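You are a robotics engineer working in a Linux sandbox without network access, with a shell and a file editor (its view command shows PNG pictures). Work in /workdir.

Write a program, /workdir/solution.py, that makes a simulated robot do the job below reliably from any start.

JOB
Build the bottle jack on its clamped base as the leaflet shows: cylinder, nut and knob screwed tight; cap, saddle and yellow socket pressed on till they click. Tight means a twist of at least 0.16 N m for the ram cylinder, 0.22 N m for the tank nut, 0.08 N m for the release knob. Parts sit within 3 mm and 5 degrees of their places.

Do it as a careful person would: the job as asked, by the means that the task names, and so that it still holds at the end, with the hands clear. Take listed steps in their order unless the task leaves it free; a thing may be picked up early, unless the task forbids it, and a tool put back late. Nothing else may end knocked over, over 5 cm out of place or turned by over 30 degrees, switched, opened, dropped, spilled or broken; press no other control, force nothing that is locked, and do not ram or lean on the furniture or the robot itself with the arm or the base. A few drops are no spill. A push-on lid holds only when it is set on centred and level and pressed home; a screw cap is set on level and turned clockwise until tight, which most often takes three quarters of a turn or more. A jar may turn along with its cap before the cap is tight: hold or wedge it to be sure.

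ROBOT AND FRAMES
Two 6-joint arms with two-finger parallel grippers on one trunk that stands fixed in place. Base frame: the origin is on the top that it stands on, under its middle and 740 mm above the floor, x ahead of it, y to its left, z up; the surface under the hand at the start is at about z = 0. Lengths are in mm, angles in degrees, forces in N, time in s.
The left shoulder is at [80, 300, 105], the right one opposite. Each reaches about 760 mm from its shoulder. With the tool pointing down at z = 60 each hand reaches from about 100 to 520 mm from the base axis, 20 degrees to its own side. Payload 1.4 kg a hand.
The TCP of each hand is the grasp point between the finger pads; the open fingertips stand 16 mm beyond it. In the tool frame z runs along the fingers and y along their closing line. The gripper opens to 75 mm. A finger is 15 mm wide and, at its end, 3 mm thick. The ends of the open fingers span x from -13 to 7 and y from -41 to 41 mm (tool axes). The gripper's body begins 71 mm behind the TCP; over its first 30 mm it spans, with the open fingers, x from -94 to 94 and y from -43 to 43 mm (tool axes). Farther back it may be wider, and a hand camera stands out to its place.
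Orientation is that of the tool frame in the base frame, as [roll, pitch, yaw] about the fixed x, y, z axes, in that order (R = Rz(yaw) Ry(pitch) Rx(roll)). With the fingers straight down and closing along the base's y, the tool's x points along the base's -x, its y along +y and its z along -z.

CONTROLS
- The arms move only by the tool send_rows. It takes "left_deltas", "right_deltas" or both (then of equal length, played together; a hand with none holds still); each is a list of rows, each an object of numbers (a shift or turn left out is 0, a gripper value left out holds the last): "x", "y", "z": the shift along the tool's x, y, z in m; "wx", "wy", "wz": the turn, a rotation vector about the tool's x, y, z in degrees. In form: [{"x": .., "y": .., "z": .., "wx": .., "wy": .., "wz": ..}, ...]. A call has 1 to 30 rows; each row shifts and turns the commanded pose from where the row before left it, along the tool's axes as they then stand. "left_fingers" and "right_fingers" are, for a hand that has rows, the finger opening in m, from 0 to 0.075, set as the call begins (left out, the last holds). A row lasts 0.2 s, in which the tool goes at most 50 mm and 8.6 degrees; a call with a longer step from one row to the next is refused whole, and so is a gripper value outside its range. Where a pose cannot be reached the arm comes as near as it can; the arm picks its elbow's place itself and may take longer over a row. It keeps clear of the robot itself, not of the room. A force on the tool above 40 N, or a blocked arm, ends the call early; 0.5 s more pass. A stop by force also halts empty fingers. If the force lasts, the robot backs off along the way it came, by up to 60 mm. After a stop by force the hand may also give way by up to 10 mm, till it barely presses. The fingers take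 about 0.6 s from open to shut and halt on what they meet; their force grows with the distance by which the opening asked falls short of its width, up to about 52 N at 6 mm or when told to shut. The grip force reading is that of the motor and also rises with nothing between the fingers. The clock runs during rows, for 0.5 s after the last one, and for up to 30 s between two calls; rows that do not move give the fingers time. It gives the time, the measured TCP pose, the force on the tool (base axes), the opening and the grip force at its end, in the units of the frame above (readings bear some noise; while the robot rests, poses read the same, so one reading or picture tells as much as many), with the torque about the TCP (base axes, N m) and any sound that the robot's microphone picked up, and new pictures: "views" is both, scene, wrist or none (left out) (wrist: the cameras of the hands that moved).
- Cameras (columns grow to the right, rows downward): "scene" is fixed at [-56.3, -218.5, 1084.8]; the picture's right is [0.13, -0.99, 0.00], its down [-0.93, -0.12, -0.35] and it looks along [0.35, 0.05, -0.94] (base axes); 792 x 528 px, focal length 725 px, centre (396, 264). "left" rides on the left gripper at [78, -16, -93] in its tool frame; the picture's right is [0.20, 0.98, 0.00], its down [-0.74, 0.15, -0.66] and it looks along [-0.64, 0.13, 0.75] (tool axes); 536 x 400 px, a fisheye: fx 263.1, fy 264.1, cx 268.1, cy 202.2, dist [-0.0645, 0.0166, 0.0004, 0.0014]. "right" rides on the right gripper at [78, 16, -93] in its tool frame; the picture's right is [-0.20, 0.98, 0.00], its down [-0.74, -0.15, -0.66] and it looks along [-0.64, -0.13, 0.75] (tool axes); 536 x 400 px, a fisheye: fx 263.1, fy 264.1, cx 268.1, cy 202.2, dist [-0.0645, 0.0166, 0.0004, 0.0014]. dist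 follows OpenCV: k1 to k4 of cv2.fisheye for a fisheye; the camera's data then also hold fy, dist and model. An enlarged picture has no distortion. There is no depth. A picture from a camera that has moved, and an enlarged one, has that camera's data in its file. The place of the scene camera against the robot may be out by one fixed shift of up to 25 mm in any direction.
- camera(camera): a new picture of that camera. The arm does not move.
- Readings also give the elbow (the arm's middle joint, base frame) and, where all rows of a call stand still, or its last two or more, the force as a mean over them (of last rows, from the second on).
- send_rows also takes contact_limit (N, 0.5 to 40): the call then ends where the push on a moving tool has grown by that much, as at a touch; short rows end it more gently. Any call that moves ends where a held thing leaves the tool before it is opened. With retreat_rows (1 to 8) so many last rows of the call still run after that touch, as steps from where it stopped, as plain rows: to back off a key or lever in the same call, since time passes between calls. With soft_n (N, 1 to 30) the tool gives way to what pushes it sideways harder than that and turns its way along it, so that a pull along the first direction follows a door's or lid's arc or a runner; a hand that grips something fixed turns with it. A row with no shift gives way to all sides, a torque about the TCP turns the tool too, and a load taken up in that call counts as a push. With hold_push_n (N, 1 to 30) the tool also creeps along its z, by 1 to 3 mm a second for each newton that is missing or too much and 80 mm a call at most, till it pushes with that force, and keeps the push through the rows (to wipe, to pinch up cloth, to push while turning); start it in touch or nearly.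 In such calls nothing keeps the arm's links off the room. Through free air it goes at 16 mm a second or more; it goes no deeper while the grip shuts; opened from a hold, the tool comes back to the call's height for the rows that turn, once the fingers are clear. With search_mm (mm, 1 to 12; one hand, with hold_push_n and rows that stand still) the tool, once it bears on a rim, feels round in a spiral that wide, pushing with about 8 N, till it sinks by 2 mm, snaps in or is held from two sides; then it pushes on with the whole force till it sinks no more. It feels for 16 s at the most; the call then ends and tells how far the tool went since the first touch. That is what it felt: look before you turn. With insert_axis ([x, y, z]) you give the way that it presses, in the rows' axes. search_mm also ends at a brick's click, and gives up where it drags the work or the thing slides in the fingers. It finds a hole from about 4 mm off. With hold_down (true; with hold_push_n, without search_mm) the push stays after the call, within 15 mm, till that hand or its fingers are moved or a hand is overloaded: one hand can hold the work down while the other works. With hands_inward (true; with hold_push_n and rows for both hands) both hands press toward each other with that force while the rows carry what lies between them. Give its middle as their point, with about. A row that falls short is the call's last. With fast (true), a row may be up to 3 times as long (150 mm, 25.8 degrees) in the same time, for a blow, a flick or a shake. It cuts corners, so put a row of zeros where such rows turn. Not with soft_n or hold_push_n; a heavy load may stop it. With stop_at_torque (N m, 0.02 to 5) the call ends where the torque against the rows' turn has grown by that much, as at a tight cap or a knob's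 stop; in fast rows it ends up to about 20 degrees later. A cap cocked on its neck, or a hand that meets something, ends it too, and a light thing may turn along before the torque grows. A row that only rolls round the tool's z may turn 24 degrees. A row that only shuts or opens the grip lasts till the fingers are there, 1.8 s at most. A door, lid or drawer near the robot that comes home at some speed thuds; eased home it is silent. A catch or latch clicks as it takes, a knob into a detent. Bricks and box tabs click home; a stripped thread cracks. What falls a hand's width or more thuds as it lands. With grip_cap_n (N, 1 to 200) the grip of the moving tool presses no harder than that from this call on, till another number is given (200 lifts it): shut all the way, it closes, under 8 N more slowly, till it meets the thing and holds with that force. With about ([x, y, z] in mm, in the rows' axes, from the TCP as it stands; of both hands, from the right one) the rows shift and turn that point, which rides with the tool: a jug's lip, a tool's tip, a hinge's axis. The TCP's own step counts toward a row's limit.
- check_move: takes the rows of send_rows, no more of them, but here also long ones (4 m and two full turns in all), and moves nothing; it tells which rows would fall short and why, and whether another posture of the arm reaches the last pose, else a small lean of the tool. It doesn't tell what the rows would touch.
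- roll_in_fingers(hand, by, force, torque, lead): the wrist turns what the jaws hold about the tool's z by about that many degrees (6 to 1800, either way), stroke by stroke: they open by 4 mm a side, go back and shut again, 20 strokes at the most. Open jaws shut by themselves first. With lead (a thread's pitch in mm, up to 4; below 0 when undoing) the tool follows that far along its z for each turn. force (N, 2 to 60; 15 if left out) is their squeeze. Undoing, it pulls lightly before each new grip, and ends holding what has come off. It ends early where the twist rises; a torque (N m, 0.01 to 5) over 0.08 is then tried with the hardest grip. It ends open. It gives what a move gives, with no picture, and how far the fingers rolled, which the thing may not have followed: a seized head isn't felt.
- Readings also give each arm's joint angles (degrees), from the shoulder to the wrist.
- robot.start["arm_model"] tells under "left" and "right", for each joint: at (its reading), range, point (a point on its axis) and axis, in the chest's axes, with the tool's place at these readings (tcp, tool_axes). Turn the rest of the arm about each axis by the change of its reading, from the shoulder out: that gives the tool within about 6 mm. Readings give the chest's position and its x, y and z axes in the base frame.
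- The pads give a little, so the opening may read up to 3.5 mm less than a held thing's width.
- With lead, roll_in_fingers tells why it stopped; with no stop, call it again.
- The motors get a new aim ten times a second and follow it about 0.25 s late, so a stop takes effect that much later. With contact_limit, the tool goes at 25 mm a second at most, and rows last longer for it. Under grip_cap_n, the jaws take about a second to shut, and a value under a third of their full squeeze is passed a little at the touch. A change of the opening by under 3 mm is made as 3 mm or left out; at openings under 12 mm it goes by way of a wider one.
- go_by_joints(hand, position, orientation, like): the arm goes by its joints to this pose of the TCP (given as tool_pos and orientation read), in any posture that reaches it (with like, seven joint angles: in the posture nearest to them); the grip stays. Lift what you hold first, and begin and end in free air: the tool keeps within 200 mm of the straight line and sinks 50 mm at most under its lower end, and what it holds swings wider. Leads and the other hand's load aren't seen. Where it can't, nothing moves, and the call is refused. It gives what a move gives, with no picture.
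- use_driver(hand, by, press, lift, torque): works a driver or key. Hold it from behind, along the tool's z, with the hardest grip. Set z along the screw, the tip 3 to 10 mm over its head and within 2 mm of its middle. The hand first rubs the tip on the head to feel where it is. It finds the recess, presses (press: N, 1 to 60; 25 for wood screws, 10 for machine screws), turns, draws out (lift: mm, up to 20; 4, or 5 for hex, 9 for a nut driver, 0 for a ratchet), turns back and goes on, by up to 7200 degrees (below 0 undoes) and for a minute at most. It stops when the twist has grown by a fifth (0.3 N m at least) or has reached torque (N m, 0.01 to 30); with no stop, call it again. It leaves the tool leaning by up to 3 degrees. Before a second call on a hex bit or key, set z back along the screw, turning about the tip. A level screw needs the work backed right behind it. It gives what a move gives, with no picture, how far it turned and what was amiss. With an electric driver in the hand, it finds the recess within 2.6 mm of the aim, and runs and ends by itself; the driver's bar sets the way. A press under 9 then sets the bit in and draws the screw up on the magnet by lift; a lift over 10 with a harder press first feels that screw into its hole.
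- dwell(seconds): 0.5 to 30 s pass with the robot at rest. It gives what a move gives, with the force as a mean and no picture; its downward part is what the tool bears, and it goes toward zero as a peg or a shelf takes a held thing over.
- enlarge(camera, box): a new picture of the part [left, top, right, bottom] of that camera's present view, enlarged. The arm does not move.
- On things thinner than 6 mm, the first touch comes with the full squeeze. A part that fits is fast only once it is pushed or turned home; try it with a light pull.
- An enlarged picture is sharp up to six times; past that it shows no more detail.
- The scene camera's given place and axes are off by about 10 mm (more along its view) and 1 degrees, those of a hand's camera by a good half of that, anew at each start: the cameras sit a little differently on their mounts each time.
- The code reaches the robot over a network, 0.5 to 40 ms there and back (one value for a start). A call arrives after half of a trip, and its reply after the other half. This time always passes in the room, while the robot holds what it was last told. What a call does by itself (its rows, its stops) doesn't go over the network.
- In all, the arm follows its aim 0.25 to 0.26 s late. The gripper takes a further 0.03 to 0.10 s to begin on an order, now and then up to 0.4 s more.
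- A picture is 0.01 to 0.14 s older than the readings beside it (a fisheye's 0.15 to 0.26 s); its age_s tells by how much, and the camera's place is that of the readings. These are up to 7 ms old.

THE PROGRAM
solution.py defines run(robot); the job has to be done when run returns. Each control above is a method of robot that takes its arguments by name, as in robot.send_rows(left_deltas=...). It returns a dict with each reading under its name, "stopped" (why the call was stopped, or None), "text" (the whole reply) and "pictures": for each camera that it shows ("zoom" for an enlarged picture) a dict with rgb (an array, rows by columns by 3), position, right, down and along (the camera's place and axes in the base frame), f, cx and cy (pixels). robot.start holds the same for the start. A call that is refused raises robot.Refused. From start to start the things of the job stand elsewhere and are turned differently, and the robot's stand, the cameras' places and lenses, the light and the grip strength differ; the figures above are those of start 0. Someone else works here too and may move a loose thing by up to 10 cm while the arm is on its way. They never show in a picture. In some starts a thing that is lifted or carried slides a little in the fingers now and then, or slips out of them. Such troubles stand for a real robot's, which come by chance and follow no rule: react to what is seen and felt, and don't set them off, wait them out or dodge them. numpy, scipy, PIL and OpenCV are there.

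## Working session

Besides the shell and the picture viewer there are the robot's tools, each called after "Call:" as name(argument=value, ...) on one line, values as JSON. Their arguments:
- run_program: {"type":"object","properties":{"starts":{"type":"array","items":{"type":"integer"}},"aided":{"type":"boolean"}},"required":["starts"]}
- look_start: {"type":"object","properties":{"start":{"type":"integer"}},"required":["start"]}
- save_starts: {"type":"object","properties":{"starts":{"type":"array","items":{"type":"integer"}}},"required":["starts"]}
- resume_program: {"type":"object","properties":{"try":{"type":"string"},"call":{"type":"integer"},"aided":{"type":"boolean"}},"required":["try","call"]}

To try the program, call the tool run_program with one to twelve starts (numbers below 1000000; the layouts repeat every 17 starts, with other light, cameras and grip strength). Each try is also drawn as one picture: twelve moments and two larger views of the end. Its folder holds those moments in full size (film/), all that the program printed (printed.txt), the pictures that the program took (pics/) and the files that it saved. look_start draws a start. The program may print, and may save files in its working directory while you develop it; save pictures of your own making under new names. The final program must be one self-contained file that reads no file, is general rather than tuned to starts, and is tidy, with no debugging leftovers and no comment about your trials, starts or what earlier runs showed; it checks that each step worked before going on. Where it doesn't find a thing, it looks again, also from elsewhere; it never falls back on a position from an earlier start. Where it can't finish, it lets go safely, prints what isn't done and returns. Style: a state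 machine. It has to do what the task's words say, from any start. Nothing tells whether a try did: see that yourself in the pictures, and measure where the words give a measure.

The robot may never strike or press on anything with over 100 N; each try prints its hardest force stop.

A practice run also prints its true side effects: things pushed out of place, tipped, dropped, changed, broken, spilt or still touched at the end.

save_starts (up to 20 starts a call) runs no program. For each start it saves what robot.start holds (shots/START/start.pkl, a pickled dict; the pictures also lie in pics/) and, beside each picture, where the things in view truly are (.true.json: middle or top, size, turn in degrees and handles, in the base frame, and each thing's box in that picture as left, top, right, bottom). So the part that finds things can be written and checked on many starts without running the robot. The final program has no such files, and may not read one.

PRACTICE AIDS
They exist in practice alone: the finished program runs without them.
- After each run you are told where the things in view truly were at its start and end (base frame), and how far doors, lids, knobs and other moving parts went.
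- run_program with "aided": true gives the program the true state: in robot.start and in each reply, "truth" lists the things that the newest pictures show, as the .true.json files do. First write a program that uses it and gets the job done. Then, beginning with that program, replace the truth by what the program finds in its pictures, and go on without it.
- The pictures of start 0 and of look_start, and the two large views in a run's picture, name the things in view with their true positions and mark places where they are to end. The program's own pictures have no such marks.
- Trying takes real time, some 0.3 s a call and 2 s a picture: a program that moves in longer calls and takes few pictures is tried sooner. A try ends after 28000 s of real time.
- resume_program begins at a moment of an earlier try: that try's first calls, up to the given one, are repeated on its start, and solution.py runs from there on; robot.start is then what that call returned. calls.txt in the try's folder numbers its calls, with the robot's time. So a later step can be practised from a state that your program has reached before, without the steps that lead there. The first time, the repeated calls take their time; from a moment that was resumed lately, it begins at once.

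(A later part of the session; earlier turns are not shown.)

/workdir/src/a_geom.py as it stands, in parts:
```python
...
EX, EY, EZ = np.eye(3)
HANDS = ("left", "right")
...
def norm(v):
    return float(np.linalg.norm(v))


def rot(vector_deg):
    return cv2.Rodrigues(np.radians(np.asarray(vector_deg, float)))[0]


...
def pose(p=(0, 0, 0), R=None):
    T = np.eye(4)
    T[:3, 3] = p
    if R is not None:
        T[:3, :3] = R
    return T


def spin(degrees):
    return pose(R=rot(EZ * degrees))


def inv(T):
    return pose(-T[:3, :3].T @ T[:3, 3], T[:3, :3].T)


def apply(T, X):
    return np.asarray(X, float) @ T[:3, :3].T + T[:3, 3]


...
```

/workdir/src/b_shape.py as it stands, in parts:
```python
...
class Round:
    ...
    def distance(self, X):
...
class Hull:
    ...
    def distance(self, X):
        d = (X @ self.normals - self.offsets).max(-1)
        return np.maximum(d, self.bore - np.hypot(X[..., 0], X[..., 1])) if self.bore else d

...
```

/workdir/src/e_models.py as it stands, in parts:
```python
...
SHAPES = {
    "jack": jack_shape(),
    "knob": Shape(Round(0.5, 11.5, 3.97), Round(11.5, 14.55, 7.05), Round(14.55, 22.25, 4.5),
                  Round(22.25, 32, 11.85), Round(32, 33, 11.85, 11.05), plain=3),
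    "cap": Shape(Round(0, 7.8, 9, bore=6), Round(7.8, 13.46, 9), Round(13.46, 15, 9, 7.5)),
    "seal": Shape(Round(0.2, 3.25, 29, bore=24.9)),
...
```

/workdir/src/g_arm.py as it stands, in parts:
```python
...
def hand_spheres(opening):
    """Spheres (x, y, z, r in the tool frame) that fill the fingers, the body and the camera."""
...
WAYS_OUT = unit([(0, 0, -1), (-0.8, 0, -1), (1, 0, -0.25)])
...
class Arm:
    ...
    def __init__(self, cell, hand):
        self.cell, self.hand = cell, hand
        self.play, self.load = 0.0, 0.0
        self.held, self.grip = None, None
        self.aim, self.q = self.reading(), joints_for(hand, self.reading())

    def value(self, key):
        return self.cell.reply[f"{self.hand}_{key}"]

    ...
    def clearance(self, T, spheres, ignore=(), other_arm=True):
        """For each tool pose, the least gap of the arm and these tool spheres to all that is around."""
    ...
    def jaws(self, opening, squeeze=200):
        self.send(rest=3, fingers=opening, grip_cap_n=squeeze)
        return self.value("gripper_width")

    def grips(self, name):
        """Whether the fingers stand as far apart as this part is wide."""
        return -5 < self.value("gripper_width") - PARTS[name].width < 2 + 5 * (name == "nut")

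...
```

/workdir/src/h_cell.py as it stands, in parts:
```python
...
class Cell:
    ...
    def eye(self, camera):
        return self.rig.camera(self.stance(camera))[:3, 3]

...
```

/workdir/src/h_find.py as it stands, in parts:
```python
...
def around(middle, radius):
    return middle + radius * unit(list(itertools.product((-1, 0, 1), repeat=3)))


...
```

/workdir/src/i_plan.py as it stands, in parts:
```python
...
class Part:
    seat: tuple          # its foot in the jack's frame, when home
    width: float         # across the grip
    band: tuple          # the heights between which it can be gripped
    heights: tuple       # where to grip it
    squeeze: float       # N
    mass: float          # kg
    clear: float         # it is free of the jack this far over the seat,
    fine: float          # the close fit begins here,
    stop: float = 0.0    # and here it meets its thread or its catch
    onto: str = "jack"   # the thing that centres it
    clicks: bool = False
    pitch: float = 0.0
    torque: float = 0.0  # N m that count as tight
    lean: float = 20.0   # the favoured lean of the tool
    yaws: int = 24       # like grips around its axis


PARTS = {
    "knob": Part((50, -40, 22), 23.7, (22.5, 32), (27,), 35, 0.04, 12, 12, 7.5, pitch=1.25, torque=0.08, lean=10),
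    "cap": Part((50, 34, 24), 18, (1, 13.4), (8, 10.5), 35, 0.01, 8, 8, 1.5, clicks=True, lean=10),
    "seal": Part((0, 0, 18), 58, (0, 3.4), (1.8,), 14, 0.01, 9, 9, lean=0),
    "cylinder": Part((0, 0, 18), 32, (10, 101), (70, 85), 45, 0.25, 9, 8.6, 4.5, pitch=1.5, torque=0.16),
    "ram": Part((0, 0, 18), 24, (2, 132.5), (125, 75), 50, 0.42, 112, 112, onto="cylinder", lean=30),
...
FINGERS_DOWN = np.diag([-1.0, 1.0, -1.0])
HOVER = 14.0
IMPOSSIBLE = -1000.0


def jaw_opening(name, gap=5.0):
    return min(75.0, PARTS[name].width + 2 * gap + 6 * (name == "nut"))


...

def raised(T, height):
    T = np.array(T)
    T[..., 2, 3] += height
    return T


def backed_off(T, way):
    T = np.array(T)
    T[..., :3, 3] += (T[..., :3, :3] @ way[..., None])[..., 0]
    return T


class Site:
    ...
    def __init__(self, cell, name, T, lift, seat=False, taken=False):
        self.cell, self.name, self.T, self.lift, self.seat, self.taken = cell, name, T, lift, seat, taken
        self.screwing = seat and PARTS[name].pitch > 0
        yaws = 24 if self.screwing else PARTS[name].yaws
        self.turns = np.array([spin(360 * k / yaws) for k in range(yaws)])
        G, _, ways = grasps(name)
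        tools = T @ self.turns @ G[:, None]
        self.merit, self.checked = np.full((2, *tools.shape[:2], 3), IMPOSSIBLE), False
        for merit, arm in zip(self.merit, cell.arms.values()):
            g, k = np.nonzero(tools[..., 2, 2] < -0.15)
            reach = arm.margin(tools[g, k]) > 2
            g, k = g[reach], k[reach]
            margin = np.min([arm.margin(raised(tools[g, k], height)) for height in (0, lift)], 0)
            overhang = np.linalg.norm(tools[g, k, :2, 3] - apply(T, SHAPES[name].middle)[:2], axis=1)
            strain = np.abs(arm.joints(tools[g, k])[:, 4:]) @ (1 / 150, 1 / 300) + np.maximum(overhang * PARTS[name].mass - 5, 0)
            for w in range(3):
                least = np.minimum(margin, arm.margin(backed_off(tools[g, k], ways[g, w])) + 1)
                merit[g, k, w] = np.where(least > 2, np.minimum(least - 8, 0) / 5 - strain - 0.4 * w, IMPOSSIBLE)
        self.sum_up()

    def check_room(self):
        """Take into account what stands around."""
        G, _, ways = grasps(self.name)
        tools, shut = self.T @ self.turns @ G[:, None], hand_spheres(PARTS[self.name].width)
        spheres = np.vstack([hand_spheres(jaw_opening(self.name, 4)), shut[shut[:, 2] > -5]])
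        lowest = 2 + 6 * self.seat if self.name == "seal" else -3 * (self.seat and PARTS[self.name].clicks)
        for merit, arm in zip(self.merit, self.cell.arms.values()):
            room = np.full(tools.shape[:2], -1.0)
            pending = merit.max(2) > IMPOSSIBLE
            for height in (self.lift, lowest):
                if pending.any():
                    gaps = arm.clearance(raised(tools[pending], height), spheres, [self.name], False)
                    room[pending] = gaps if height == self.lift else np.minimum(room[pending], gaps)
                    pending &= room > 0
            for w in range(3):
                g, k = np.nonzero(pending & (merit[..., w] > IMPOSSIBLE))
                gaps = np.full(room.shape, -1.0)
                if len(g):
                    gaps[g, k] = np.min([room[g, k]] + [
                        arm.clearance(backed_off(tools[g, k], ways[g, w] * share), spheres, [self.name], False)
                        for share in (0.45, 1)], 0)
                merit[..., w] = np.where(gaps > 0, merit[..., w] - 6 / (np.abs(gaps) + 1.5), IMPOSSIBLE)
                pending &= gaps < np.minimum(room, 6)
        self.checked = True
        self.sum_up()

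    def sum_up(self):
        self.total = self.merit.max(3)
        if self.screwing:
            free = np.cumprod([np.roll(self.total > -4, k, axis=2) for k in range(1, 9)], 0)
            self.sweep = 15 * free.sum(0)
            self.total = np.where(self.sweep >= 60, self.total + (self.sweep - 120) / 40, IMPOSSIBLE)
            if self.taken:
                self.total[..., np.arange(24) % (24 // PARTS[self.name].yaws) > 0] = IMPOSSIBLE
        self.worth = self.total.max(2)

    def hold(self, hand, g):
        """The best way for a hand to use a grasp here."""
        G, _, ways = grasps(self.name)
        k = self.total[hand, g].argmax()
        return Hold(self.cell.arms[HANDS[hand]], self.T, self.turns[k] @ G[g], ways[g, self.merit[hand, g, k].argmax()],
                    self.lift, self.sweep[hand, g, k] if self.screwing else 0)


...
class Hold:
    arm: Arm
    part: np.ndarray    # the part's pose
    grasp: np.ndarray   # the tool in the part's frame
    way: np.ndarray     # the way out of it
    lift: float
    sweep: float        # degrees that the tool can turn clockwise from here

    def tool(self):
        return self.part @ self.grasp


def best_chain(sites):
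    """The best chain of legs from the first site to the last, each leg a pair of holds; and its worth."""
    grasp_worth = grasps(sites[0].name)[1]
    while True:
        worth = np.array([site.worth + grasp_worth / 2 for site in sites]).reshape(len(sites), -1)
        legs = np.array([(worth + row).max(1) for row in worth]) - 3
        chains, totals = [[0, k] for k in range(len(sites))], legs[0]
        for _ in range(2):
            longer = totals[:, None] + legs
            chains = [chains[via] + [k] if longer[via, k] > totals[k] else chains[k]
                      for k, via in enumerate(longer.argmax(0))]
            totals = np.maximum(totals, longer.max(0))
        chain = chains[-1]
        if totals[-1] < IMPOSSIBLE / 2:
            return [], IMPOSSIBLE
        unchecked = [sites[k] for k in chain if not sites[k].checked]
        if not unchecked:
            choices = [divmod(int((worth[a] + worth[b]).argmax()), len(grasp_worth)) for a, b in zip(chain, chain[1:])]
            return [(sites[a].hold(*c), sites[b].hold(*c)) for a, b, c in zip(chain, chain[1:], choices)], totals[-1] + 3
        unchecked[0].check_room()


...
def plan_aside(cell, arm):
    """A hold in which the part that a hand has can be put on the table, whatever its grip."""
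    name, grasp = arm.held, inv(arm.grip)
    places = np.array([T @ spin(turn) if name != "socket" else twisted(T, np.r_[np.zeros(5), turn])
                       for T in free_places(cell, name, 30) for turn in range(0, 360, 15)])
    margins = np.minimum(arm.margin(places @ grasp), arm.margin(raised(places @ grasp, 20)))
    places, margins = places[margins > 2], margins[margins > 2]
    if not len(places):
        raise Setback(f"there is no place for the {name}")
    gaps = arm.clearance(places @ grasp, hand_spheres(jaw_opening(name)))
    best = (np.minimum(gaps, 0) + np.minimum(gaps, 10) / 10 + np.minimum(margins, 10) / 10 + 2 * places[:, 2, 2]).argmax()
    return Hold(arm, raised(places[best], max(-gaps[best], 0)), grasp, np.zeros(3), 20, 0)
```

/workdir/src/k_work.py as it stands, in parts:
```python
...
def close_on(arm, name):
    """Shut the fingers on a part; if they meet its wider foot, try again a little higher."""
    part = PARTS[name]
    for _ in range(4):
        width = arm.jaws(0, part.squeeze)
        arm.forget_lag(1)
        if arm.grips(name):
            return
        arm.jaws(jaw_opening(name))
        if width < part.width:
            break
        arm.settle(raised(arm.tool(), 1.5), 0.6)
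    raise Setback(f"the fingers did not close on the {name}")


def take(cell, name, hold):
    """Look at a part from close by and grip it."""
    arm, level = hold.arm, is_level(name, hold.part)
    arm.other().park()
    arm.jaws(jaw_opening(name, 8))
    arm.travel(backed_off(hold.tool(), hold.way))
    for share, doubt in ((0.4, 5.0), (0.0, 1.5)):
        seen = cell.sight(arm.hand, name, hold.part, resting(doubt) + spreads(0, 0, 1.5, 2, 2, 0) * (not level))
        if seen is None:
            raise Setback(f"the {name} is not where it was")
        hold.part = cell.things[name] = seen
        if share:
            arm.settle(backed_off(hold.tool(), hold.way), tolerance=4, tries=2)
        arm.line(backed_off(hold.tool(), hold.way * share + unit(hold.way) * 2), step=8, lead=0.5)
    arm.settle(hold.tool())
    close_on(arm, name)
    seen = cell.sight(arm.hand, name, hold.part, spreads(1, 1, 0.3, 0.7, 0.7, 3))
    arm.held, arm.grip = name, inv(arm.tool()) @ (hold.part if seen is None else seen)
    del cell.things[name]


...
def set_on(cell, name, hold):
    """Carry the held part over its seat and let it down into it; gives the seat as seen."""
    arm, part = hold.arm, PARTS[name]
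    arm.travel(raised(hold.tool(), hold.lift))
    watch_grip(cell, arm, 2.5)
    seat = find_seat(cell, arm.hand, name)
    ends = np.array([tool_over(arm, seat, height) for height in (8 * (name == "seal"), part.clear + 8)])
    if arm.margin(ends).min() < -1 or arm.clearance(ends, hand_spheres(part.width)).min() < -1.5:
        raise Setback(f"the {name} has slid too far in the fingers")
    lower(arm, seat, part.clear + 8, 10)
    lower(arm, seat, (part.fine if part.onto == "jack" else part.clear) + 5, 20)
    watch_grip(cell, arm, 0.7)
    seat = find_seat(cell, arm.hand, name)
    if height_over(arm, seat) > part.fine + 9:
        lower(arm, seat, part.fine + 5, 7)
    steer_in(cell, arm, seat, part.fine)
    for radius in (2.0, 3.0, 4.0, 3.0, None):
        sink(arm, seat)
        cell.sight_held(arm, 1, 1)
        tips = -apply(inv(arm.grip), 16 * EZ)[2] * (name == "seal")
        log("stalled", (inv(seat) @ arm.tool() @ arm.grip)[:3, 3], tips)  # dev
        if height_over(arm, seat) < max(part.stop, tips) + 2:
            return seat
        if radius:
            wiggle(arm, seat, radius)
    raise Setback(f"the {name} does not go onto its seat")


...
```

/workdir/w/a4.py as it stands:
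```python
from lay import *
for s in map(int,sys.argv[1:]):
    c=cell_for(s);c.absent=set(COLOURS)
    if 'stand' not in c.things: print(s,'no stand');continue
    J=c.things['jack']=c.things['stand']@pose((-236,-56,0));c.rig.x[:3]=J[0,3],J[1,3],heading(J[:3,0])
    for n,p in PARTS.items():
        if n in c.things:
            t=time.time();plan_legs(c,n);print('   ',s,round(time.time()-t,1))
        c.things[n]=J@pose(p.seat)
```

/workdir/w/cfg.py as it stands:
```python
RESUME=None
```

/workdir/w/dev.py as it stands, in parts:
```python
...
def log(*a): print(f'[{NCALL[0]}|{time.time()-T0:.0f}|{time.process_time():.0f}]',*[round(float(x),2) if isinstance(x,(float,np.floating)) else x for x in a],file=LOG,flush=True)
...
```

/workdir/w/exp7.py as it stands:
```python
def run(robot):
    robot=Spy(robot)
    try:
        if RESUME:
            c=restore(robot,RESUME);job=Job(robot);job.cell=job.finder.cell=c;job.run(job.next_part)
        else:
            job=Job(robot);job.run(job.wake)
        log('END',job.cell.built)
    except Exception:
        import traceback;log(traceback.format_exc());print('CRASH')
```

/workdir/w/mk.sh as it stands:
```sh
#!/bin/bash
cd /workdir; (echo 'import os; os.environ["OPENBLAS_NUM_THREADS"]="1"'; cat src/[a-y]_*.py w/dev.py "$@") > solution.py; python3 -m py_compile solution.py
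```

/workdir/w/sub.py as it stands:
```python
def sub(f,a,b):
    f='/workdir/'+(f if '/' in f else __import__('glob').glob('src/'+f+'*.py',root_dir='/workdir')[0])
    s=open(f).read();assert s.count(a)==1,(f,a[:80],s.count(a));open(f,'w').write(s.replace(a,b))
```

```bash
cd /workdir/w; python3 - <<'E'
from sub import sub
s=open('/workdir/src/i_plan.py').read()
a=s.index('def jaw_opening(');b=s.index('def raised(')
s=s[:a]+'''def jaw_opening(name, width, gap=5.0):
    return min(75.0, width + 2 * gap + 6 * (name == "nut"))


def grip_lines(name):
    """For each side from which a part can be gripped: its frame, the width there, what the pads touch, and a handicap."""
    part = PARTS[name]
    if name != "socket":
        return [(np.eye(4), part.width, np.outer(np.linspace(*part.band, 80), EZ), 0)]
    tube, mouth = np.linspace((0, -31, 22.3), (0, 31, 22.3), 80), np.linspace((-9, 0, 22.3), (9, 0, 22.3), 80)
    return ([(pose((0, y, 0)) @ spin(yaw), part.width, tube, 0) for y in (2, 10) for yaw in (90, -90)]
            + [(spin(yaw) @ pose(-4 * EX), 64, mouth, 1) for yaw in (0, 180)])


@functools.lru_cache(maxsize=None)
def grasps(name):
    """Tool poses in the part's frame, the worth and width of each, and its three ways out (shifts in the tool's axes)."""
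    part, shape, found = PARTS[name], SHAPES[name], []
    depths = (9.5, 13.5) if name == "seal" else (0,) if name in ("cylinder", "tank") else (0, 4, 8, 10.5)
    for frame, width, contact, handicap in grip_lines(name):
        length = norm(contact[-1] - contact[0])
        hand, shut = hand_spheres(width + 6), np.vstack([hand_spheres(0), hand_spheres(width / 2)])
        for lean, height, depth in itertools.product(range(-170, 181, 10), part.heights, depths):
            G = frame @ pose(height * EZ, rot(EY * -lean) @ FINGERS_DOWN) @ pose(-depth * EZ)
            x, _, z = apply(inv(G), contact).T
            pad = length * np.mean((z < 16) & (z > -14) & (x < 6) & (x > 0.886 * z - 20))
            if (shape.distance(apply(G, hand[:, :3]), 45) - hand[:, 3] < 2 + 2 * (hand[:, 2] < -60)).any():
                continue
            ways = []
            for way in WAYS_OUT:
                reaches = np.arange(10, 125, 5)
                gaps = (shape.distance(apply(G, shut[:, :3] + reaches[:, None, None] * way), 55) - shut[:, 3]).min(1)
                hits = (shape.distance(apply(G, hand[:, :3] + reaches[:, None, None] * way), 45) - hand[:, 3]).min() < 0
                ways.append(way * reaches[np.argmax(gaps > 12)] if gaps.max() > 12 and not hits else np.full(3, np.nan))
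            worth = 3 * min(pad / min(length, 18), 1) - 3 - abs(lean - part.lean) / 40 - depth / 30 - 2 * (depth > 12)
            found.append((G, worth - handicap, width, ways))
    return Grasps(*(np.array(column) for column in zip(*found)))


'''+s[b:]
a=s.index('    def check_room(');b=s.index('    def sum_up(')
s=s[:a]+'''    def room(self, arm, tools, pending):
        """The clearance of the pending grasps, with the jaws open and shut."""
        gaps, widths = np.full(pending.shape, -1.0), grasps(self.name).widths
        for width in set(widths):
            these, shut = pending & (widths == width)[:, None], hand_spheres(width)
            if these.any():
                spheres = np.vstack([hand_spheres(jaw_opening(self.name, width, 4)), shut[shut[:, 2] > -5]])
                gaps[these] = arm.clearance(tools[these], spheres, [self.name], False)
        return gaps

    def check_room(self):
        """Take into account what stands around."""
        lowest = 2 + 6 * self.seat if self.name == "seal" else -3 * (self.seat and PARTS[self.name].clicks)
        for merit, arm in zip(self.merit, self.cell.arms.values()):
            room = self.room(arm, raised(self.tools, lowest), merit.max(2) > IMPOSSIBLE)
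            room = np.minimum(room, self.room(arm, raised(self.tools, self.lift), room > 0))
            pending = room > 0
            for w in range(3):
                gaps = np.where(pending & (merit[..., w] > IMPOSSIBLE), room, -1)
                for share in (0.45, 1):
                    tools = backed_off(self.tools, share * grasps(self.name).ways[:, None, w])
                    gaps = np.minimum(gaps, self.room(arm, tools, gaps > 0))
                merit[..., w] = np.where(gaps > 0, merit[..., w] - 6 / (np.abs(gaps) + 1.5), IMPOSSIBLE)
                pending &= gaps < np.minimum(room, 6)
        self.checked = True
        self.sum_up()

'''+s[b:]
open('/workdir/src/i_plan.py','w').write(s)
sub('i_','''IMPOSSIBLE = -1000.0
''','''IMPOSSIBLE = -1000.0
Grasps = collections.namedtuple("Grasps", "poses worth widths ways")
''')
sub('i_','''        G, _, ways = grasps(name)
        tools = T @ self.turns @ G[:, None]
''','''        G, _, _, ways = grasps(name)
        self.tools = tools = T @ self.turns @ G[:, None]
''')
sub('i_','''        G, _, ways = grasps(self.name)
        k = self.total[hand, g].argmax()
        return Hold(self.cell.arms[HANDS[hand]], self.T, self.turns[k] @ G[g], ways[g, self.merit[hand, g, k].argmax()],
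                    self.lift, self.sweep[hand, g, k] if self.screwing else 0)
''','''        G, _, widths, ways = grasps(self.name)
        k = self.total[hand, g].argmax()
        return Hold(self.cell.arms[HANDS[hand]], self.T, self.turns[k] @ G[g], widths[g],
                    ways[g, self.merit[hand, g, k].argmax()], self.lift, self.sweep[hand, g, k] if self.screwing else 0)
''')
sub('i_','''    way: np.ndarray     # the way out of it
''','''    width: float
    way: np.ndarray     # the way out of it
''')
sub('i_','grasps(sites[0].name)[1]','grasps(sites[0].name).worth')
sub('i_','hand_spheres(jaw_opening(name)))','hand_spheres(jaw_opening(name, arm.width)))')
sub('i_','grasp, np.zeros(3), 20, 0)','grasp, arm.width, np.zeros(3), 20, 0)')
sub('g_','self.held, self.grip = None, None','self.held, self.grip, self.width = None, None, 0.0')
sub('g_','self.value("gripper_width") - PARTS[name].width <','self.value("gripper_width") - self.width <')
sub('g_','as far apart as this part is wide','as far apart as this part is wide at its grip')
s=open('/workdir/src/k_work.py').read()
s=s.replace('jaw_opening(name)','jaw_opening(name, arm.width)').replace('if width < part.width:','if width < arm.width:').replace('hand_spheres(part.width)','hand_spheres(arm.width)')
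s=s.replace('    arm.jaws(jaw_opening(name, 8))\n','    arm.width = hold.width\n    arm.jaws(jaw_opening(name, hold.width, 8))\n')
open('/workdir/src/k_work.py','w').write(s)
sub('l_','jaw_opening(name)))','jaw_opening(name, arm.width)))')
E
python3 a4.py 0 1 2 3 5 7 9 11 12 13 14 15 16 | sed 's/np.float64//g; s/np.int64//g' | paste -sd' ' | sed 's/PLAN/\n/g' | awk '$1=="socket" || $2<-4.5' | cut -c1-220; cd ..; w/mk.sh w/cfg.py w/exp7.py
```

```text
 socket -2.23 [('left', 30, (22.0), [379.0, -56.0, 74.0], 0)]     0 2.3 
 cap -4.72 [('left', 0, (21.0), [491.0, 126.0, 24.0], 0)]     1 1.0 
 socket -1.56 [('left', 10, (22.0), [441.0, 117.0, 74.0], 0)]     1 0.2 
 socket -2.66 [('right', 0, (22.0), [379.0, -256.0, 74.0], 0)]     2 0.2 
 nut -5.38 [('left', 50, (26.0), [374.0, -64.0, 122.0], (105))]     3 0.1 
 socket -1.36 [('right', 10, (22.0), [379.0, -156.0, 74.0], 0)]     3 0.2 
 socket -4.79 [('right', 30, (31.0), [379.0, -56.0, 74.0], 0)]     5 0.3 
 socket -2.59 [('right', 10, (26.0), [329.0, -6.0, 74.0], 0)]     7 0.3 
 socket -2.33 [('left', 40, (22.0), [379.0, 144.0, 74.0], 0)]     9 0.3 
 socket -1000.0 [] 
 socket -6.53 [('left', 20, (22.0), [220.0, -160.0, 0.0], 0), ('right', 10, (22.0), [379.0, -106.0, 74.0], 0)]     11 0.9 
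 socket -1.87 [('right', 10, (22.0), [329.0, -156.0, 74.0], 0)]     12 0.2 
 socket -2.94 [('right', 10, (26.0), [329.0, -106.0, 74.0], 0)]     13 0.4 
 socket -1.8 [('left', 20, (22.0), [329.0, -6.0, 74.0], 0)]     14 0.3 
 cap -4.56 [('right', 10, (21.0), [408.0, -14.0, 24.0], 0)]     15 1.5 
 nut -4.83 [('right', 50, (26.0), [374.0, 36.0, 122.0], (120))]     15 0.2 
 socket -2.18 [('left', 30, (22.0), [379.0, -56.0, 74.0], 0)]     15 0.3 
 socket -1000.0 [] 
 socket -7.31 [('right', 30, (26.0), [260.0, 80.0, 0.0], 0), ('right', 10, (22.0), [379.0, -356.0, 74.0], 0)]     16 0.3
```

Call:
run_program(starts=[100,101])

```text
start 100: the program ran to its end; ended at 678 s after 383 calls; force stops 0; side effects: none; picture: runs/024_start100/film.png
truly, at the start (base frame, mm): tank seal middle [330.0, -296.0, 14.0], turned -102.0 degrees; jack ram middle [425.0, 219.0, 77.0], turned -76.0 degrees; oil tank middle [413.0, 422.0, 50.0], turned -31.0 degrees; pump plunger middle [368.0, 205.0, 36.0], turned -76.0 degrees; overload valve cap middle [361.0, -106.0, 8.0], turned -43.0 degrees; release knob middle [450.0, -106.0, 17.0], turned 6.0 degrees; ram cylinder middle [482.0, -50.0, 56.0], turned -94.0 degrees; tank nut middle [158.0, 332.0, 12.0], turned 29.0 degrees; jack saddle middle [170.0, -154.0, 8.0], turned -97.0 degrees; handle socket middle [245.0, 91.0, 16.0], turned 172.0 degrees; tube rack middle [432.0, 220.0, 13.0], turned -76.0 degrees; seal rest middle [330.0, -296.0, 6.0], turned -102.0 degrees; valve stand middle [430.0, -200.0, 11.0], turned -90.0 degrees; leaflet middle [616.0, -364.0, 133.0], turned -89.0 degrees
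truly, at the end (base frame, mm): tank seal middle [330.0, -296.0, 14.0], turned -102.0 degrees; jack ram middle [425.0, 219.0, 77.0], turned -76.0 degrees; oil tank middle [413.0, 422.0, 50.0], turned -31.0 degrees; pump plunger middle [368.0, 205.0, 36.0], turned -76.0 degrees; release knob middle [334.0, -14.0, 39.0], turned 141.0 degrees; ram cylinder middle [482.0, -50.0, 56.0], turned -94.0 degrees; tank nut middle [158.0, 332.0, 12.0], turned 29.0 degrees; jack saddle middle [170.0, -154.0, 8.0], turned -97.0 degrees; handle socket middle [245.0, 91.0, 16.0], turned 172.0 degrees; seal rest middle [330.0, -296.0, 6.0], turned -102.0 degrees
Not done: seal, cylinder, ram, tank, nut, saddle, plunger, socket

start 101: the program ran to its end; ended at 1565 s after 923 calls; force stops 0; side effects: none; picture: runs/024_start101/film.png
truly, at the start (base frame, mm): tank seal middle [336.0, -587.0, 14.0], turned -104.0 degrees; jack ram middle [464.0, -117.0, 77.0], turned -68.0 degrees; oil tank middle [132.0, -1.0, 50.0], turned -28.0 degrees; pump plunger middle [411.0, -139.0, 36.0], turned -68.0 degrees; overload valve cap middle [227.0, -358.0, 8.0], turned 155.0 degrees; release knob middle [477.0, -268.0, 17.0], turned -67.0 degrees; ram cylinder middle [174.0, -209.0, 56.0], turned 60.0 degrees; tank nut middle [230.0, -288.0, 12.0], turned 93.0 degrees; jack saddle middle [258.0, -482.0, 8.0], turned -162.0 degrees; handle socket middle [557.0, -295.0, 16.0], turned 52.0 degrees; tube rack middle [471.0, -114.0, 13.0], turned -68.0 degrees; valve stand middle [430.0, -500.0, 11.0], turned -90.0 degrees; seal rest middle [336.0, -587.0, 6.0], turned -104.0 degrees; leaflet middle [588.0, -573.0, 133.0], turned -93.0 degrees
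truly, at the end (base frame, mm): tank seal middle [374.0, -264.0, 20.0], turned -1.0 degrees; oil tank middle [375.0, -264.0, 72.0], turned -105.0 degrees; pump plunger middle [372.0, -356.0, 54.0], turned -105.0 degrees; overload valve cap middle [408.0, -314.0, 32.0], turned -101.0 degrees; release knob middle [334.0, -314.0, 39.0], turned -173.0 degrees; tank nut middle [374.0, -264.0, 133.0], turned 122.0 degrees; jack saddle middle [374.0, -264.0, 160.0], turned -119.0 degrees; handle socket middle [378.0, -356.0, 90.0], turned -90.0 degrees; seal rest middle [336.0, -586.0, 6.0], turned -104.0 degrees; valve stand middle [430.0, -500.0, 11.0], turned -90.0 degrees
take: the knob is not where it was
take: no clear way for the arm
The jack is built.
```

View /workdir/runs/024_start101/film.png

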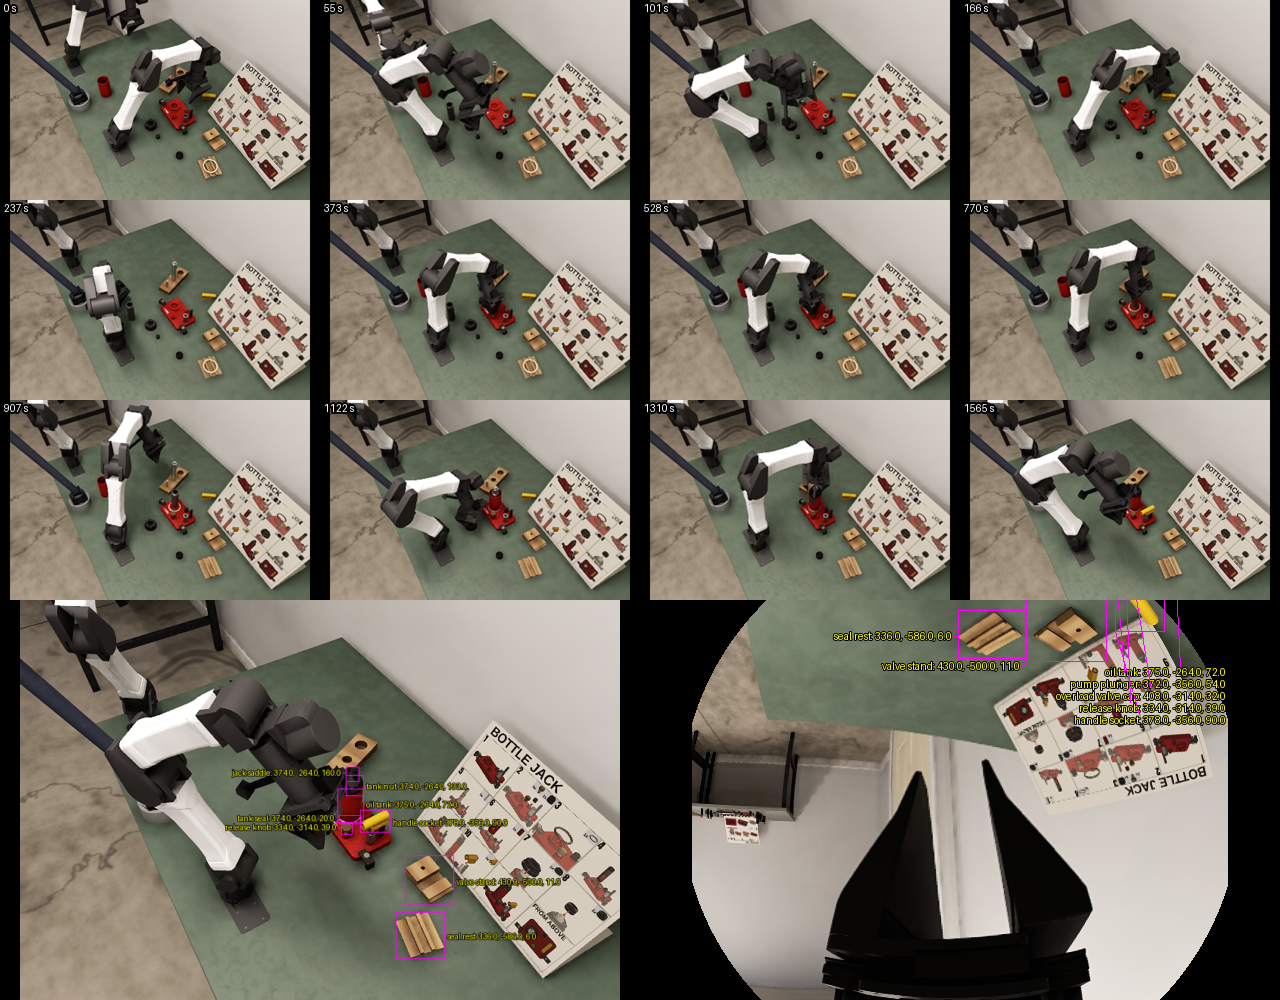

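```bash
cd /workdir
cat > w/sum <<'E'
#!/bin/bash
for d in /workdir/runs/$1*; do echo "== $(basename $d) $(tail -1 $d/log.txt | cut -c1-24)"; /workdir/w/lg $(basename $d)/ | sed 's/np.float64//g; s/np.int64//g' | grep -E "${2:-SETBACK|gone|Error|CHECK}" | cut -c1-${3:-150}; done
E
chmod +x w/sum; sed -i 's#/workdir/runs/$1\*/log.txt#$(ls -d /workdir/runs/${1%/}*/log.txt | head -1)#' w/lg; w/sum 024_start101 'SETBACK|gone|Error|CHECK|PLAN|entered|stalled'; w/lg 024_start100 | grep -v '^[0-9]* >' | tail -60 | cut -c1-170
```

```text
== 024_start101 [923|1405|117] END ['kno
79 PLAN knob -1.24 [('right', 10, (37.0), [314.0, -320.0, 22.0], (120))]
82 SETBACK take the knob is not where it was
105 PLAN knob -1000.0 []
105 PLAN knob -9.23 [('right', 50, (32.0), [155.0, -118.0, 3.0], 0), ('right', 40, (35.0), [314.0, -320.0, 22.0], (120))]
138 PLAN knob -2.76 [('right', 40, (35.0), [314.0, -320.0, 22.0], (120))]
170 entered [-0.48 1.11 7.85] [50.66 -39.89 22.47]
173 stalled [-1.69 2.73 8.78] -0.0
289 CHECK knob [2.25 0.8 -0.48 0.2 -0.49 0.19]
292 CHECK knob [0.52 -1.17 -0.56 -0.68 -0.25 -0.03]
297 PLAN cap -3.73 [('right', 0, (21.0), [388.0, -322.0, 24.0], 0)]
327 entered [0.08 -0.16 2.65] [50.8 33.94 23.85]
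333 stalled [0.47 -0.09 1.8] -0.0
341 CHECK cap [0.14 -0.04 0.23 0.14 -0.31 0.02]
346 PLAN seal -2.44 [('right', 0, (11.0), [355.0, -271.0, 18.0], 0)]
377 entered [-0.12 0.32 8.57] [0.32 0.06 17.65]
379 stalled [-0.19 0.41 8.63] 7.58
384 CHECK seal [0.77 -0.31 0.28 -0.12 0.03 0.01]
390 PLAN cylinder -0.87 [('right', 20, (85.0), [355.0, -272.0, 18.0], (120))]
416 entered [-0.82 1.13 4.77] [-0.17 -0.08 18.38]
420 stalled [-1.33 1.35 5.28] -0.0
486 CHECK cylinder [0.06 -0.04 -0.21 -0.21 0.75 -0.01]
494 PLAN ram -1.64 [('right', 30, (132.0), [355.0, -272.0, 18.0], 0)]
528 entered [0.14 -0.51 108.06] [-0.67 0.33 18.27]
546 stalled [-0.4 1.47 1.18] -0.0
552 CHECK ram [-0.06 0.1 0.78 -0.11 -0.33 -0.]
558 PLAN tank -1.06 [('right', 40, (80.0), [355.0, -272.0, 22.0], 0)]
591 entered [0.23 0.51 0.54] [-0.2 0.23 22.12]
595 stalled [-0.31 2.41 2.57] -0.0
600 stalled [-0.07 2.08 2.04] -0.0
607 stalled [-0.19 2.88 2.35] -0.0
612 stalled [-0.76 2.03 2.03] -0.0
617 stalled [-0.15 2.09 1.95] -0.0
622 CHECK tank [0.81 -0.17 -0.16 0.05 0.03 0.02]
627 PLAN nut -2.55 [('right', 20, (29.0), [355.0, -272.0, 122.0], (120))]
667 entered [-0.17 -0.16 15.17] [-0.32 -0.21 122.04]
674 stalled [-0.33 0.8 5.16] -0.0
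734 CHECK nut [0.46 0.65 -0.5 -0.07 0.1 -28.83]
739 PLAN saddle -2.89 [('right', 20, (18.0), [355.0, -272.0, 152.0], 0)]
766 entered [-0.24 0.96 4.75] [-0.6 -0.17 152.02]
772 stalled [-0.59 2.04 1.83] -0.0
784 CHECK saddle [0.64 0.38 0.07 0.4 -0.63 0.07]
789 PLAN plunger -1.75 [('right', 20, (58.0), [351.0, -364.0, 24.0], 0)]
818 entered [-0.25 -0.9 32.6] [92.18 -1.47 24.02]
828 stalled [-0.56 0.31 1.45] -0.0
833 CHECK plunger [-0.7 0.1 1.33 -0.16 -0.25 -0.05]
838 PLAN socket -1000.0 []
838 PLAN socket -7.47 [('right', 30, (26.0), [140.0, -40.0, 0.0], 0), ('right', 0, (22.0), [358.0, -364.0, 74.0], 0)]
839 SETBACK take no clear way for the arm
845 PLAN socket -1000.0 []
845 PLAN socket -7.28 [('right', 10, (26.0), [220.0, -40.0, 0.0], 0), ('right', 10, (22.0), [358.0, -364.0, 74.0], 0)]
876 PLAN socket -1.14 [('right', 10, (22.0), [358.0, -364.0, 74.0], 0)]
909 entered [-0.05 0.49 8.21] [92.27 5.27 74.]
912 stalled [0.07 0.88 6.88] -0.0
922 CHECK socket [-0.17 0.19 -0.89 0.13 0.18 0.19]
326 found seal [342.56 -295.63 38.87] 78.02
326 STATE locate seal
329 locate seal right [(0.12, [343.0, -296.0, 39.0], 1)]
331 locate seal right [(0.13, [342.0, -296.0, 39.0], 36), (0.1, [342.0, -294.0, 41.0], 90), (0.1, [343.0, -297.0, 40.0], 54), (0.09, [342.0, -297.0, 40.0], 54)]
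331 STATE seek seal
332 wide scene
333 sight scene seal 0.85 0.14 1.0 [-3.7 5.77 2.31 -0.06 -0.04 -0.]
333 found seal [342.27 -295.22 39.] 78.03
333 STATE locate seal
336 locate seal right [(0.05, [342.0, -295.0, 39.0], 1)]
338 locate seal right [(0.11, [342.0, -297.0, 40.0], 54), (0.1, [342.0, -294.0, 41.0], 90), (0.09, [343.0, -295.0, 39.0], 36), (0.09, [343.0, -296.0, 40.0], 72)]
338 STATE seek seal
339 wide scene
340 sight scene seal 0.83 0.16 1.0 [-3.41 5.36 2.17 -0.06 -0.07 -0.01]
340 found seal [342.56 -295.63 38.87] 78.02
340 STATE locate seal
343 locate seal right [(0.06, [343.0, -296.0, 39.0], 1)]
345 locate seal right [(0.1, [342.0, -297.0, 40.0], 54), (0.1, [344.0, -296.0, 39.0], 36), (0.1, [342.0, -294.0, 41.0], 90), (0.09, [343.0, -295.0, 39.0], 36)]
345 STATE seek seal
346 wide scene
347 sight scene seal 0.85 0.14 1.0 [-3.68 5.75 2.3 -0.06 -0.03 -0.]
347 found seal [342.29 -295.25 39.] 78.03
347 STATE locate seal
350 locate seal right [(0.09, [342.0, -295.0, 39.0], 1)]
352 locate seal right [(0.11, [342.0, -295.0, 39.0], 1), (0.11, [342.0, -297.0, 40.0], 72), (0.1, [342.0, -297.0, 40.0], 54), (0.09, [343.0, -297.0, 41.0], 90)]
352 STATE seek seal
353 wide scene
354 sight scene seal 0.82 0.16 1.0 [-3.41 5.36 2.17 -0.06 -0.06 -0.01]
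354 found seal [342.57 -295.64 38.86] 78.02
354 STATE locate seal
357 locate seal right [(0.1, [343.0, -296.0, 39.0], 1)]
359 locate seal right [(0.12, [342.0, -297.0, 40.0], 54), (0.1, [342.0, -297.0, 40.0], 72), (0.1, [343.0, -296.0, 39.0], 1), (0.09, [343.0, -297.0, 41.0], 90)]
359 STATE seek seal
360 wide scene
361 sight scene seal 0.85 0.14 1.0 [-3.71 5.78 2.31 -0.06 -0.03 -0.]
361 found seal [342.27 -295.21 39.01] 78.03
361 STATE locate seal
364 locate seal right [(0.08, [342.0, -295.0, 39.0], 1)]
366 locate seal right [(0.1, [342.0, -296.0, 40.0], 54), (0.1, [343.0, -295.0, 39.0], 36), (0.1, [342.0, -297.0, 40.0], 72), (0.09, [342.0, -294.0, 41.0], 90)]
366 STATE seek seal
367 wide scene
368 sight scene seal 0.82 0.16 1.0 [-3.4 5.35 2.17 -0.06 -0.06 -0.01]
368 found seal [342.57 -295.64 38.86] 78.02
368 STATE locate seal
371 locate seal right [(0.06, [343.0, -296.0, 39.0], 1)]
373 locate seal right [(0.15, [343.0, -297.0, 40.0], 72), (0.1, [342.0, -294.0, 41.0], 90), (0.1, [342.0, -297.0, 40.0], 54), (0.08, [343.0, -297.0, 39.0], 36)]
373 STATE seek seal
374 wide scene
375 sight scene seal 0.85 0.14 1.0 [-3.69 5.76 2.3 -0.06 -0.03 -0.]
375 found seal [342.28 -295.23 39.] 78.03
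375 STATE locate seal
378 locate seal right [(0.07, [342.0, -295.0, 39.0], 1)]
380 locate seal right [(0.16, [342.0, -297.0, 40.0], 72), (0.13, [342.0, -296.0, 39.0], 36), (0.12, [342.0, -297.0, 40.0], 54), (0.11, [342.0, -295.0, 39.0], 1)]
380 STATE seek seal
381 wide scene
382 sight scene seal 0.82 0.16 1.0 [-3.43 5.39 2.18 -0.06 -0.06 -0.01]
382 found seal [342.55 -295.61 38.87] 78.02
382 STATE locate seal
382 STATE finish seal
383 END ['knob', 'cap']
```

```bash
cd /workdir; w/lg 024_start100 0 75 | grep -v '^[0-9]* >' | cut -c1-150 | grep -E 'jack|found|rest|seal|wide'; w/lg 024_start101 583 620 | cut -c1-150
```

```text
4 STATE find_jack None
5 wide scene
8 wide left
9 examine left jack [371.79 7.91 -6.43] [(0.76, 0.82, 0.98, 3), (0.24, 0.82, 1.0, 3), (0.28, 0.57, 1.0, 1), (0.17, 0.62, 1.0, 1)]
9 found jack [368.77 24.34 0.] -90.1
10 jack scene 0.5 0.23 [-21.57 -28.06 -15.26 1.12 -0.89 0.7]
15 jack left 0.8 0.96 [-11.31 -15.33 -7.95 2.23 -2.1 0.06]
19 jack left 0.77 0.95 [-14.67 -9.6 -8.54 0.89 -1.3 -1.27]
23 jack left 0.8 1.0 [-3.35 -5.75 -2.73 0.37 -0.53 -0.44]
27 jack left 0.81 1.0 [-3.79 -0.01 -1.23 -0.62 -0.47 -0.61]
29 jack left 0.8 1.0 [-1.05 0.07 -0.23 -0.39 0.19 0.13]
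34 jack right 0.76 1.0 [-2.57 10.15 6.53 -1.8 -1.36 1.73]
38 jack right 0.77 1.0 [1.63 -2.84 -0.1 0.45 0.19 0.25]
40 jack right 0.76 1.0 [1.3 -0.22 -1.32 -0.1 0.01 0.34]
42 jack right 0.74 1.0 [-0.56 2.02 0.15 -0.1 -0.03 -0.16]
44 jack right 0.78 1.0 [-2.2 -1.16 0.28 0.14 -0.37 -0.15]
46 wide scene
46 found leaflet [709.1 -456.19 0.] -92.51
47 found rack [437.86 224.54 29.32] -75.86
48 examine scene rest [346.12 -300.38 24.7] [(0.75, 0.85, 1.0, 1), (0.47, 0.62, 1.0, 1), (0.34, 0.54, 1.0, 2), (0.29, 0.53, 1.0, 2), (0.2, 0.55, 1.0, 
48 found rest [346.12 -300.38 24.7] 77.99
49 found ram [430.61 223.03 35.36] -75.89
50 found plunger [379.37 205.56 32.41] -75.91
51 sight scene seal 0.83 0.14 1.0 [-3.46 4.92 2.25 -0.07 -0.07 -0.02]
51 found seal [342.38 -295.42 38.95] 77.98
52 found tank [421.91 424.56 27.06] -0.19
53 found nut [168.27 331.08 20.69] -1.19
56 found saddle [182.21 -155.94 22.8] -1.1
59 wide left
60 found stand [419.18 -201.94 -2.05] -89.84
61 found socket [232.13 88.76 -0.42] 172.14
62 found cylinder [471.35 -51.42 0.15] -0.21
65 found knob [439.62 -107.44 -1.16] 0.13
68 wide right
583 held tank 0.78 0.2 0.78 [-0.17 -0.1 -0.01 -0.07 0.07 0.]
584 jack right 0.7 0.64 [0.28 0.21 0.26 -0.03 -0.09 -0.04]
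585 > r 3 1047.3 [-1.7 0.1 31.7] tilt [0. -0.1] F [-0.3 0.4 -2.8] L [12.4 1.3 13.4] Tz -0.03 w 55.4 30.1
586 > r 3 1048.4 [-0.4 0.5 30.] tilt [0.1 -0.] F [0.4 0.5 -2.1] L [12. 1.2 13.8] Tz 0.02 w 55.4 30.7
587 > r 3 1049.6 [-0.2 0.3 28.] tilt [0.1 -0.] F [0.5 0.4 -2.5] L [12. 1.2 14.5] Tz 0.01 w 55.4 30.6
588 > r 3 1050.7 [-0.5 0.4 27.3] tilt [0.1 -0.1] F [0.2 -0. -2.5] L [12. 1. 13.9] Tz -0.01 w 55.4 30.4
589 > r 3 1051.8 [-0.1 -0.1 25.3] tilt [0.1 -0.] F [0.5 0.9 -2.6] L [12.2 0.9 14.6] Tz -0.01 w 55.4 30.8
590 > r 3 1053.0 [0.1 0.5 24.6] tilt [0.1 -0.] F [-0.4 0.5 -2.3] L [12. 1.3 14.] Tz -0.01 w 55.4 30.8
591 > r 3 1054.1 [0. 0.7 22.7] tilt [0.1 -0.1] F [0.9 0.1 -1.9] L [11.7 1.7 14.5] Tz 0.01 w 55.4 30.5
591 entered [0.23 0.51 0.54] [-0.2 0.23 22.12]
592 > r 3 1055.2 [0.2 0.6 22.6] tilt [0.1 -0.2] F [1.1 0.4 0.] L [11.5 1.6 12.5] Tz -0.04 w 55.4 30.4
593 > r 3 1056.4 [0. 2.5 24.1] tilt [0.2 -0.7] F [0.4 0.3 1.7] L [10.9 1.4 10.5] Tz 0.0 w 55.4 30.7
594 > r 3 1057.5 [-0.4 3.3 24.5] tilt [0.3 -0.9] F [-0. 0.4 3.2] L [10.8 1.2 8.6] Tz -0.08 w 55.4 30.7
595 held tank 0.81 0.18 0.73 [-0.65 0.11 0.21 0.04 0.27 -0.]
595 stalled [-0.31 2.41 2.57] -0.0
596 > r 29 1064.0 [1.2 -0.9 22.4] tilt [-0.2 0.4] F [0.2 0.4 -1.3] L [-0.2 0.2 1.2] Tz 0.0 w 55.4 30.9
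597 > r 5 1065.5 [0.3 -0.1 22.8] tilt [-0.1 0.1] F [-0.3 -0.2 -3.3] L [9.4 1.7 11.8] Tz 0.04 w 55.4 31.3
598 > r 3 1066.6 [0.1 0.1 22.7] tilt [-0.1 -0.] F [-0.3 -0.8 -0.6] L [9.3 1.4 9.8] Tz 0.07 w 55.4 30.7
599 > r 3 1067.8 [-0.2 1.9 24.2] tilt [-0. -0.4] F [0. -0.5 2.2] L [9.3 1.6 7.9] Tz 0.02 w 55.4 30.8
600 held tank 0.8 0.19 0.74 [0.39 0.02 -0.07 0.06 -0.1 0.01]
600 stalled [-0.07 2.08 2.04] -0.0
601 > r 29 1074.2 [-0.1 -1.6 22.] tilt [-0. 0.3] F [-0.6 -0.2 -1.] L [0.5 0.5 1.] Tz -0.02 w 55.4 30.9
602 > r 5 1075.8 [0.1 -0.6 22.6] tilt [0. -0.1] F [-0.7 -0.4 -2.9] L [10.1 0.9 11.4] Tz 0.02 w 55.4 30.6
603 > r 3 1076.9 [0.1 -0.5 22.5] tilt [-0.1 -0.2] F [0.6 -0.3 -0.6] L [10. 0.8 9.5] Tz 0.04 w 55.4 30.7
604 > r 3 1078.0 [-0.2 0.7 22.3] tilt [-0.1 -0.5] F [1. 0.1 0.4] L [9. 1.3 7.6] Tz 0.01 w 55.4 31.0
605 > r 3 1079.2 [-0.1 3.1 23.8] tilt [-0. -1.1] F [-0.5 -0.6 1.8] L [8.9 1. 5.6] Tz 0.04 w 55.4 31.1
606 > r 3 1080.3 [-0.3 3.9 24.3] tilt [0. -1.3] F [-1.2 -0.8 3.9] L [9.2 1. 3.8] Tz 0.01 w 55.4 30.4
607 held tank 0.74 0.18 0.74 [-0.84 0.06 0.16 -0. 0.34 -0.01]
607 stalled [-0.19 2.88 2.35] -0.0
608 > r 28 1086.7 [0.1 -2.4 22.3] tilt [-0.2 0.4] F [0.1 -0.2 -1.3] L [1.2 -0.1 1.1] Tz -0.02 w 55.4 30.4
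609 > r 5 1088.2 [-0.6 -1.5 22.9] tilt [-0.1 0.2] F [-0.3 -0.1 -3.] L [10.5 1.6 11.6] Tz 0.02 w 55.4 30.6
610 > r 3 1089.3 [-0.5 -1.2 22.8] tilt [-0.1 0.1] F [0.7 0. 0.1] L [10.2 1.3 9.7] Tz 0.03 w 55.4 30.7
611 > r 3 1090.5 [-1. 1.9 24.2] tilt [0. -0.6] F [-1.3 -0.5 2.7] L [9.4 0.9 8.] Tz 0.05 w 55.4 30.7
612 held tank 0.76 0.19 0.74 [0.35 -0.02 -0.03 -0.03 -0.22 -0.]
612 stalled [-0.76 2.03 2.03] -0.0
613 > r 29 1097.0 [0.4 -1.4 22.4] tilt [-0.4 0.2] F [-0.1 -0. -1.3] L [0.4 0.1 0.7] Tz 0.01 w 55.4 30.5
614 > r 5 1098.5 [-0.2 -0.4 22.7] tilt [-0.3 -0.] F [0.2 0.5 -1.4] L [9.7 1.6 11.8] Tz 0.03 w 55.4 31.1
615 > r 3 1099.6 [-0.3 1.2 23.7] tilt [-0.2 -0.4] F [0.5 0.6 0.6] L [9.3 1.7 9.8] Tz 0.01 w 55.4 30.9
616 > r 3 1100.8 [-0.3 2.1 24.1] tilt [-0.1 -0.6] F [0. 0.3 2.1] L [9.4 1.7 7.9] Tz 0.0 w 55.4 30.7
617 held tank 0.8 0.19 0.74 [0.26 0.01 -0.07 0.04 -0.09 0.01]
617 stalled [-0.15 2.09 1.95] -0.0
617 STATE fasten tank
618 > r 5 1102.5 [-0.1 0.7 23.] tilt [-0.1 -0.5] F [1.2 0. 0.4] L [0.8 0.1 0.3] Tz 0.0 w 55.4 30.7
619 > r 3 cap=200 fingers=0.066 1103.6 [0.2 1. 23.2] tilt [-0.2 -0.5] F [0.4 0.1 0.] L [0.5 -0. 0.1] Tz 0.0 w 66.6 0.1
620 > r 9 1106.0 [0.6 2.6 157.3] tilt [0.4 37.5] F [-0.8 -0.8 -1.6] L [-0.2 -0.3 -0.] Tz 0.02 w 66.6 0.2
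620 STATE check tank
```

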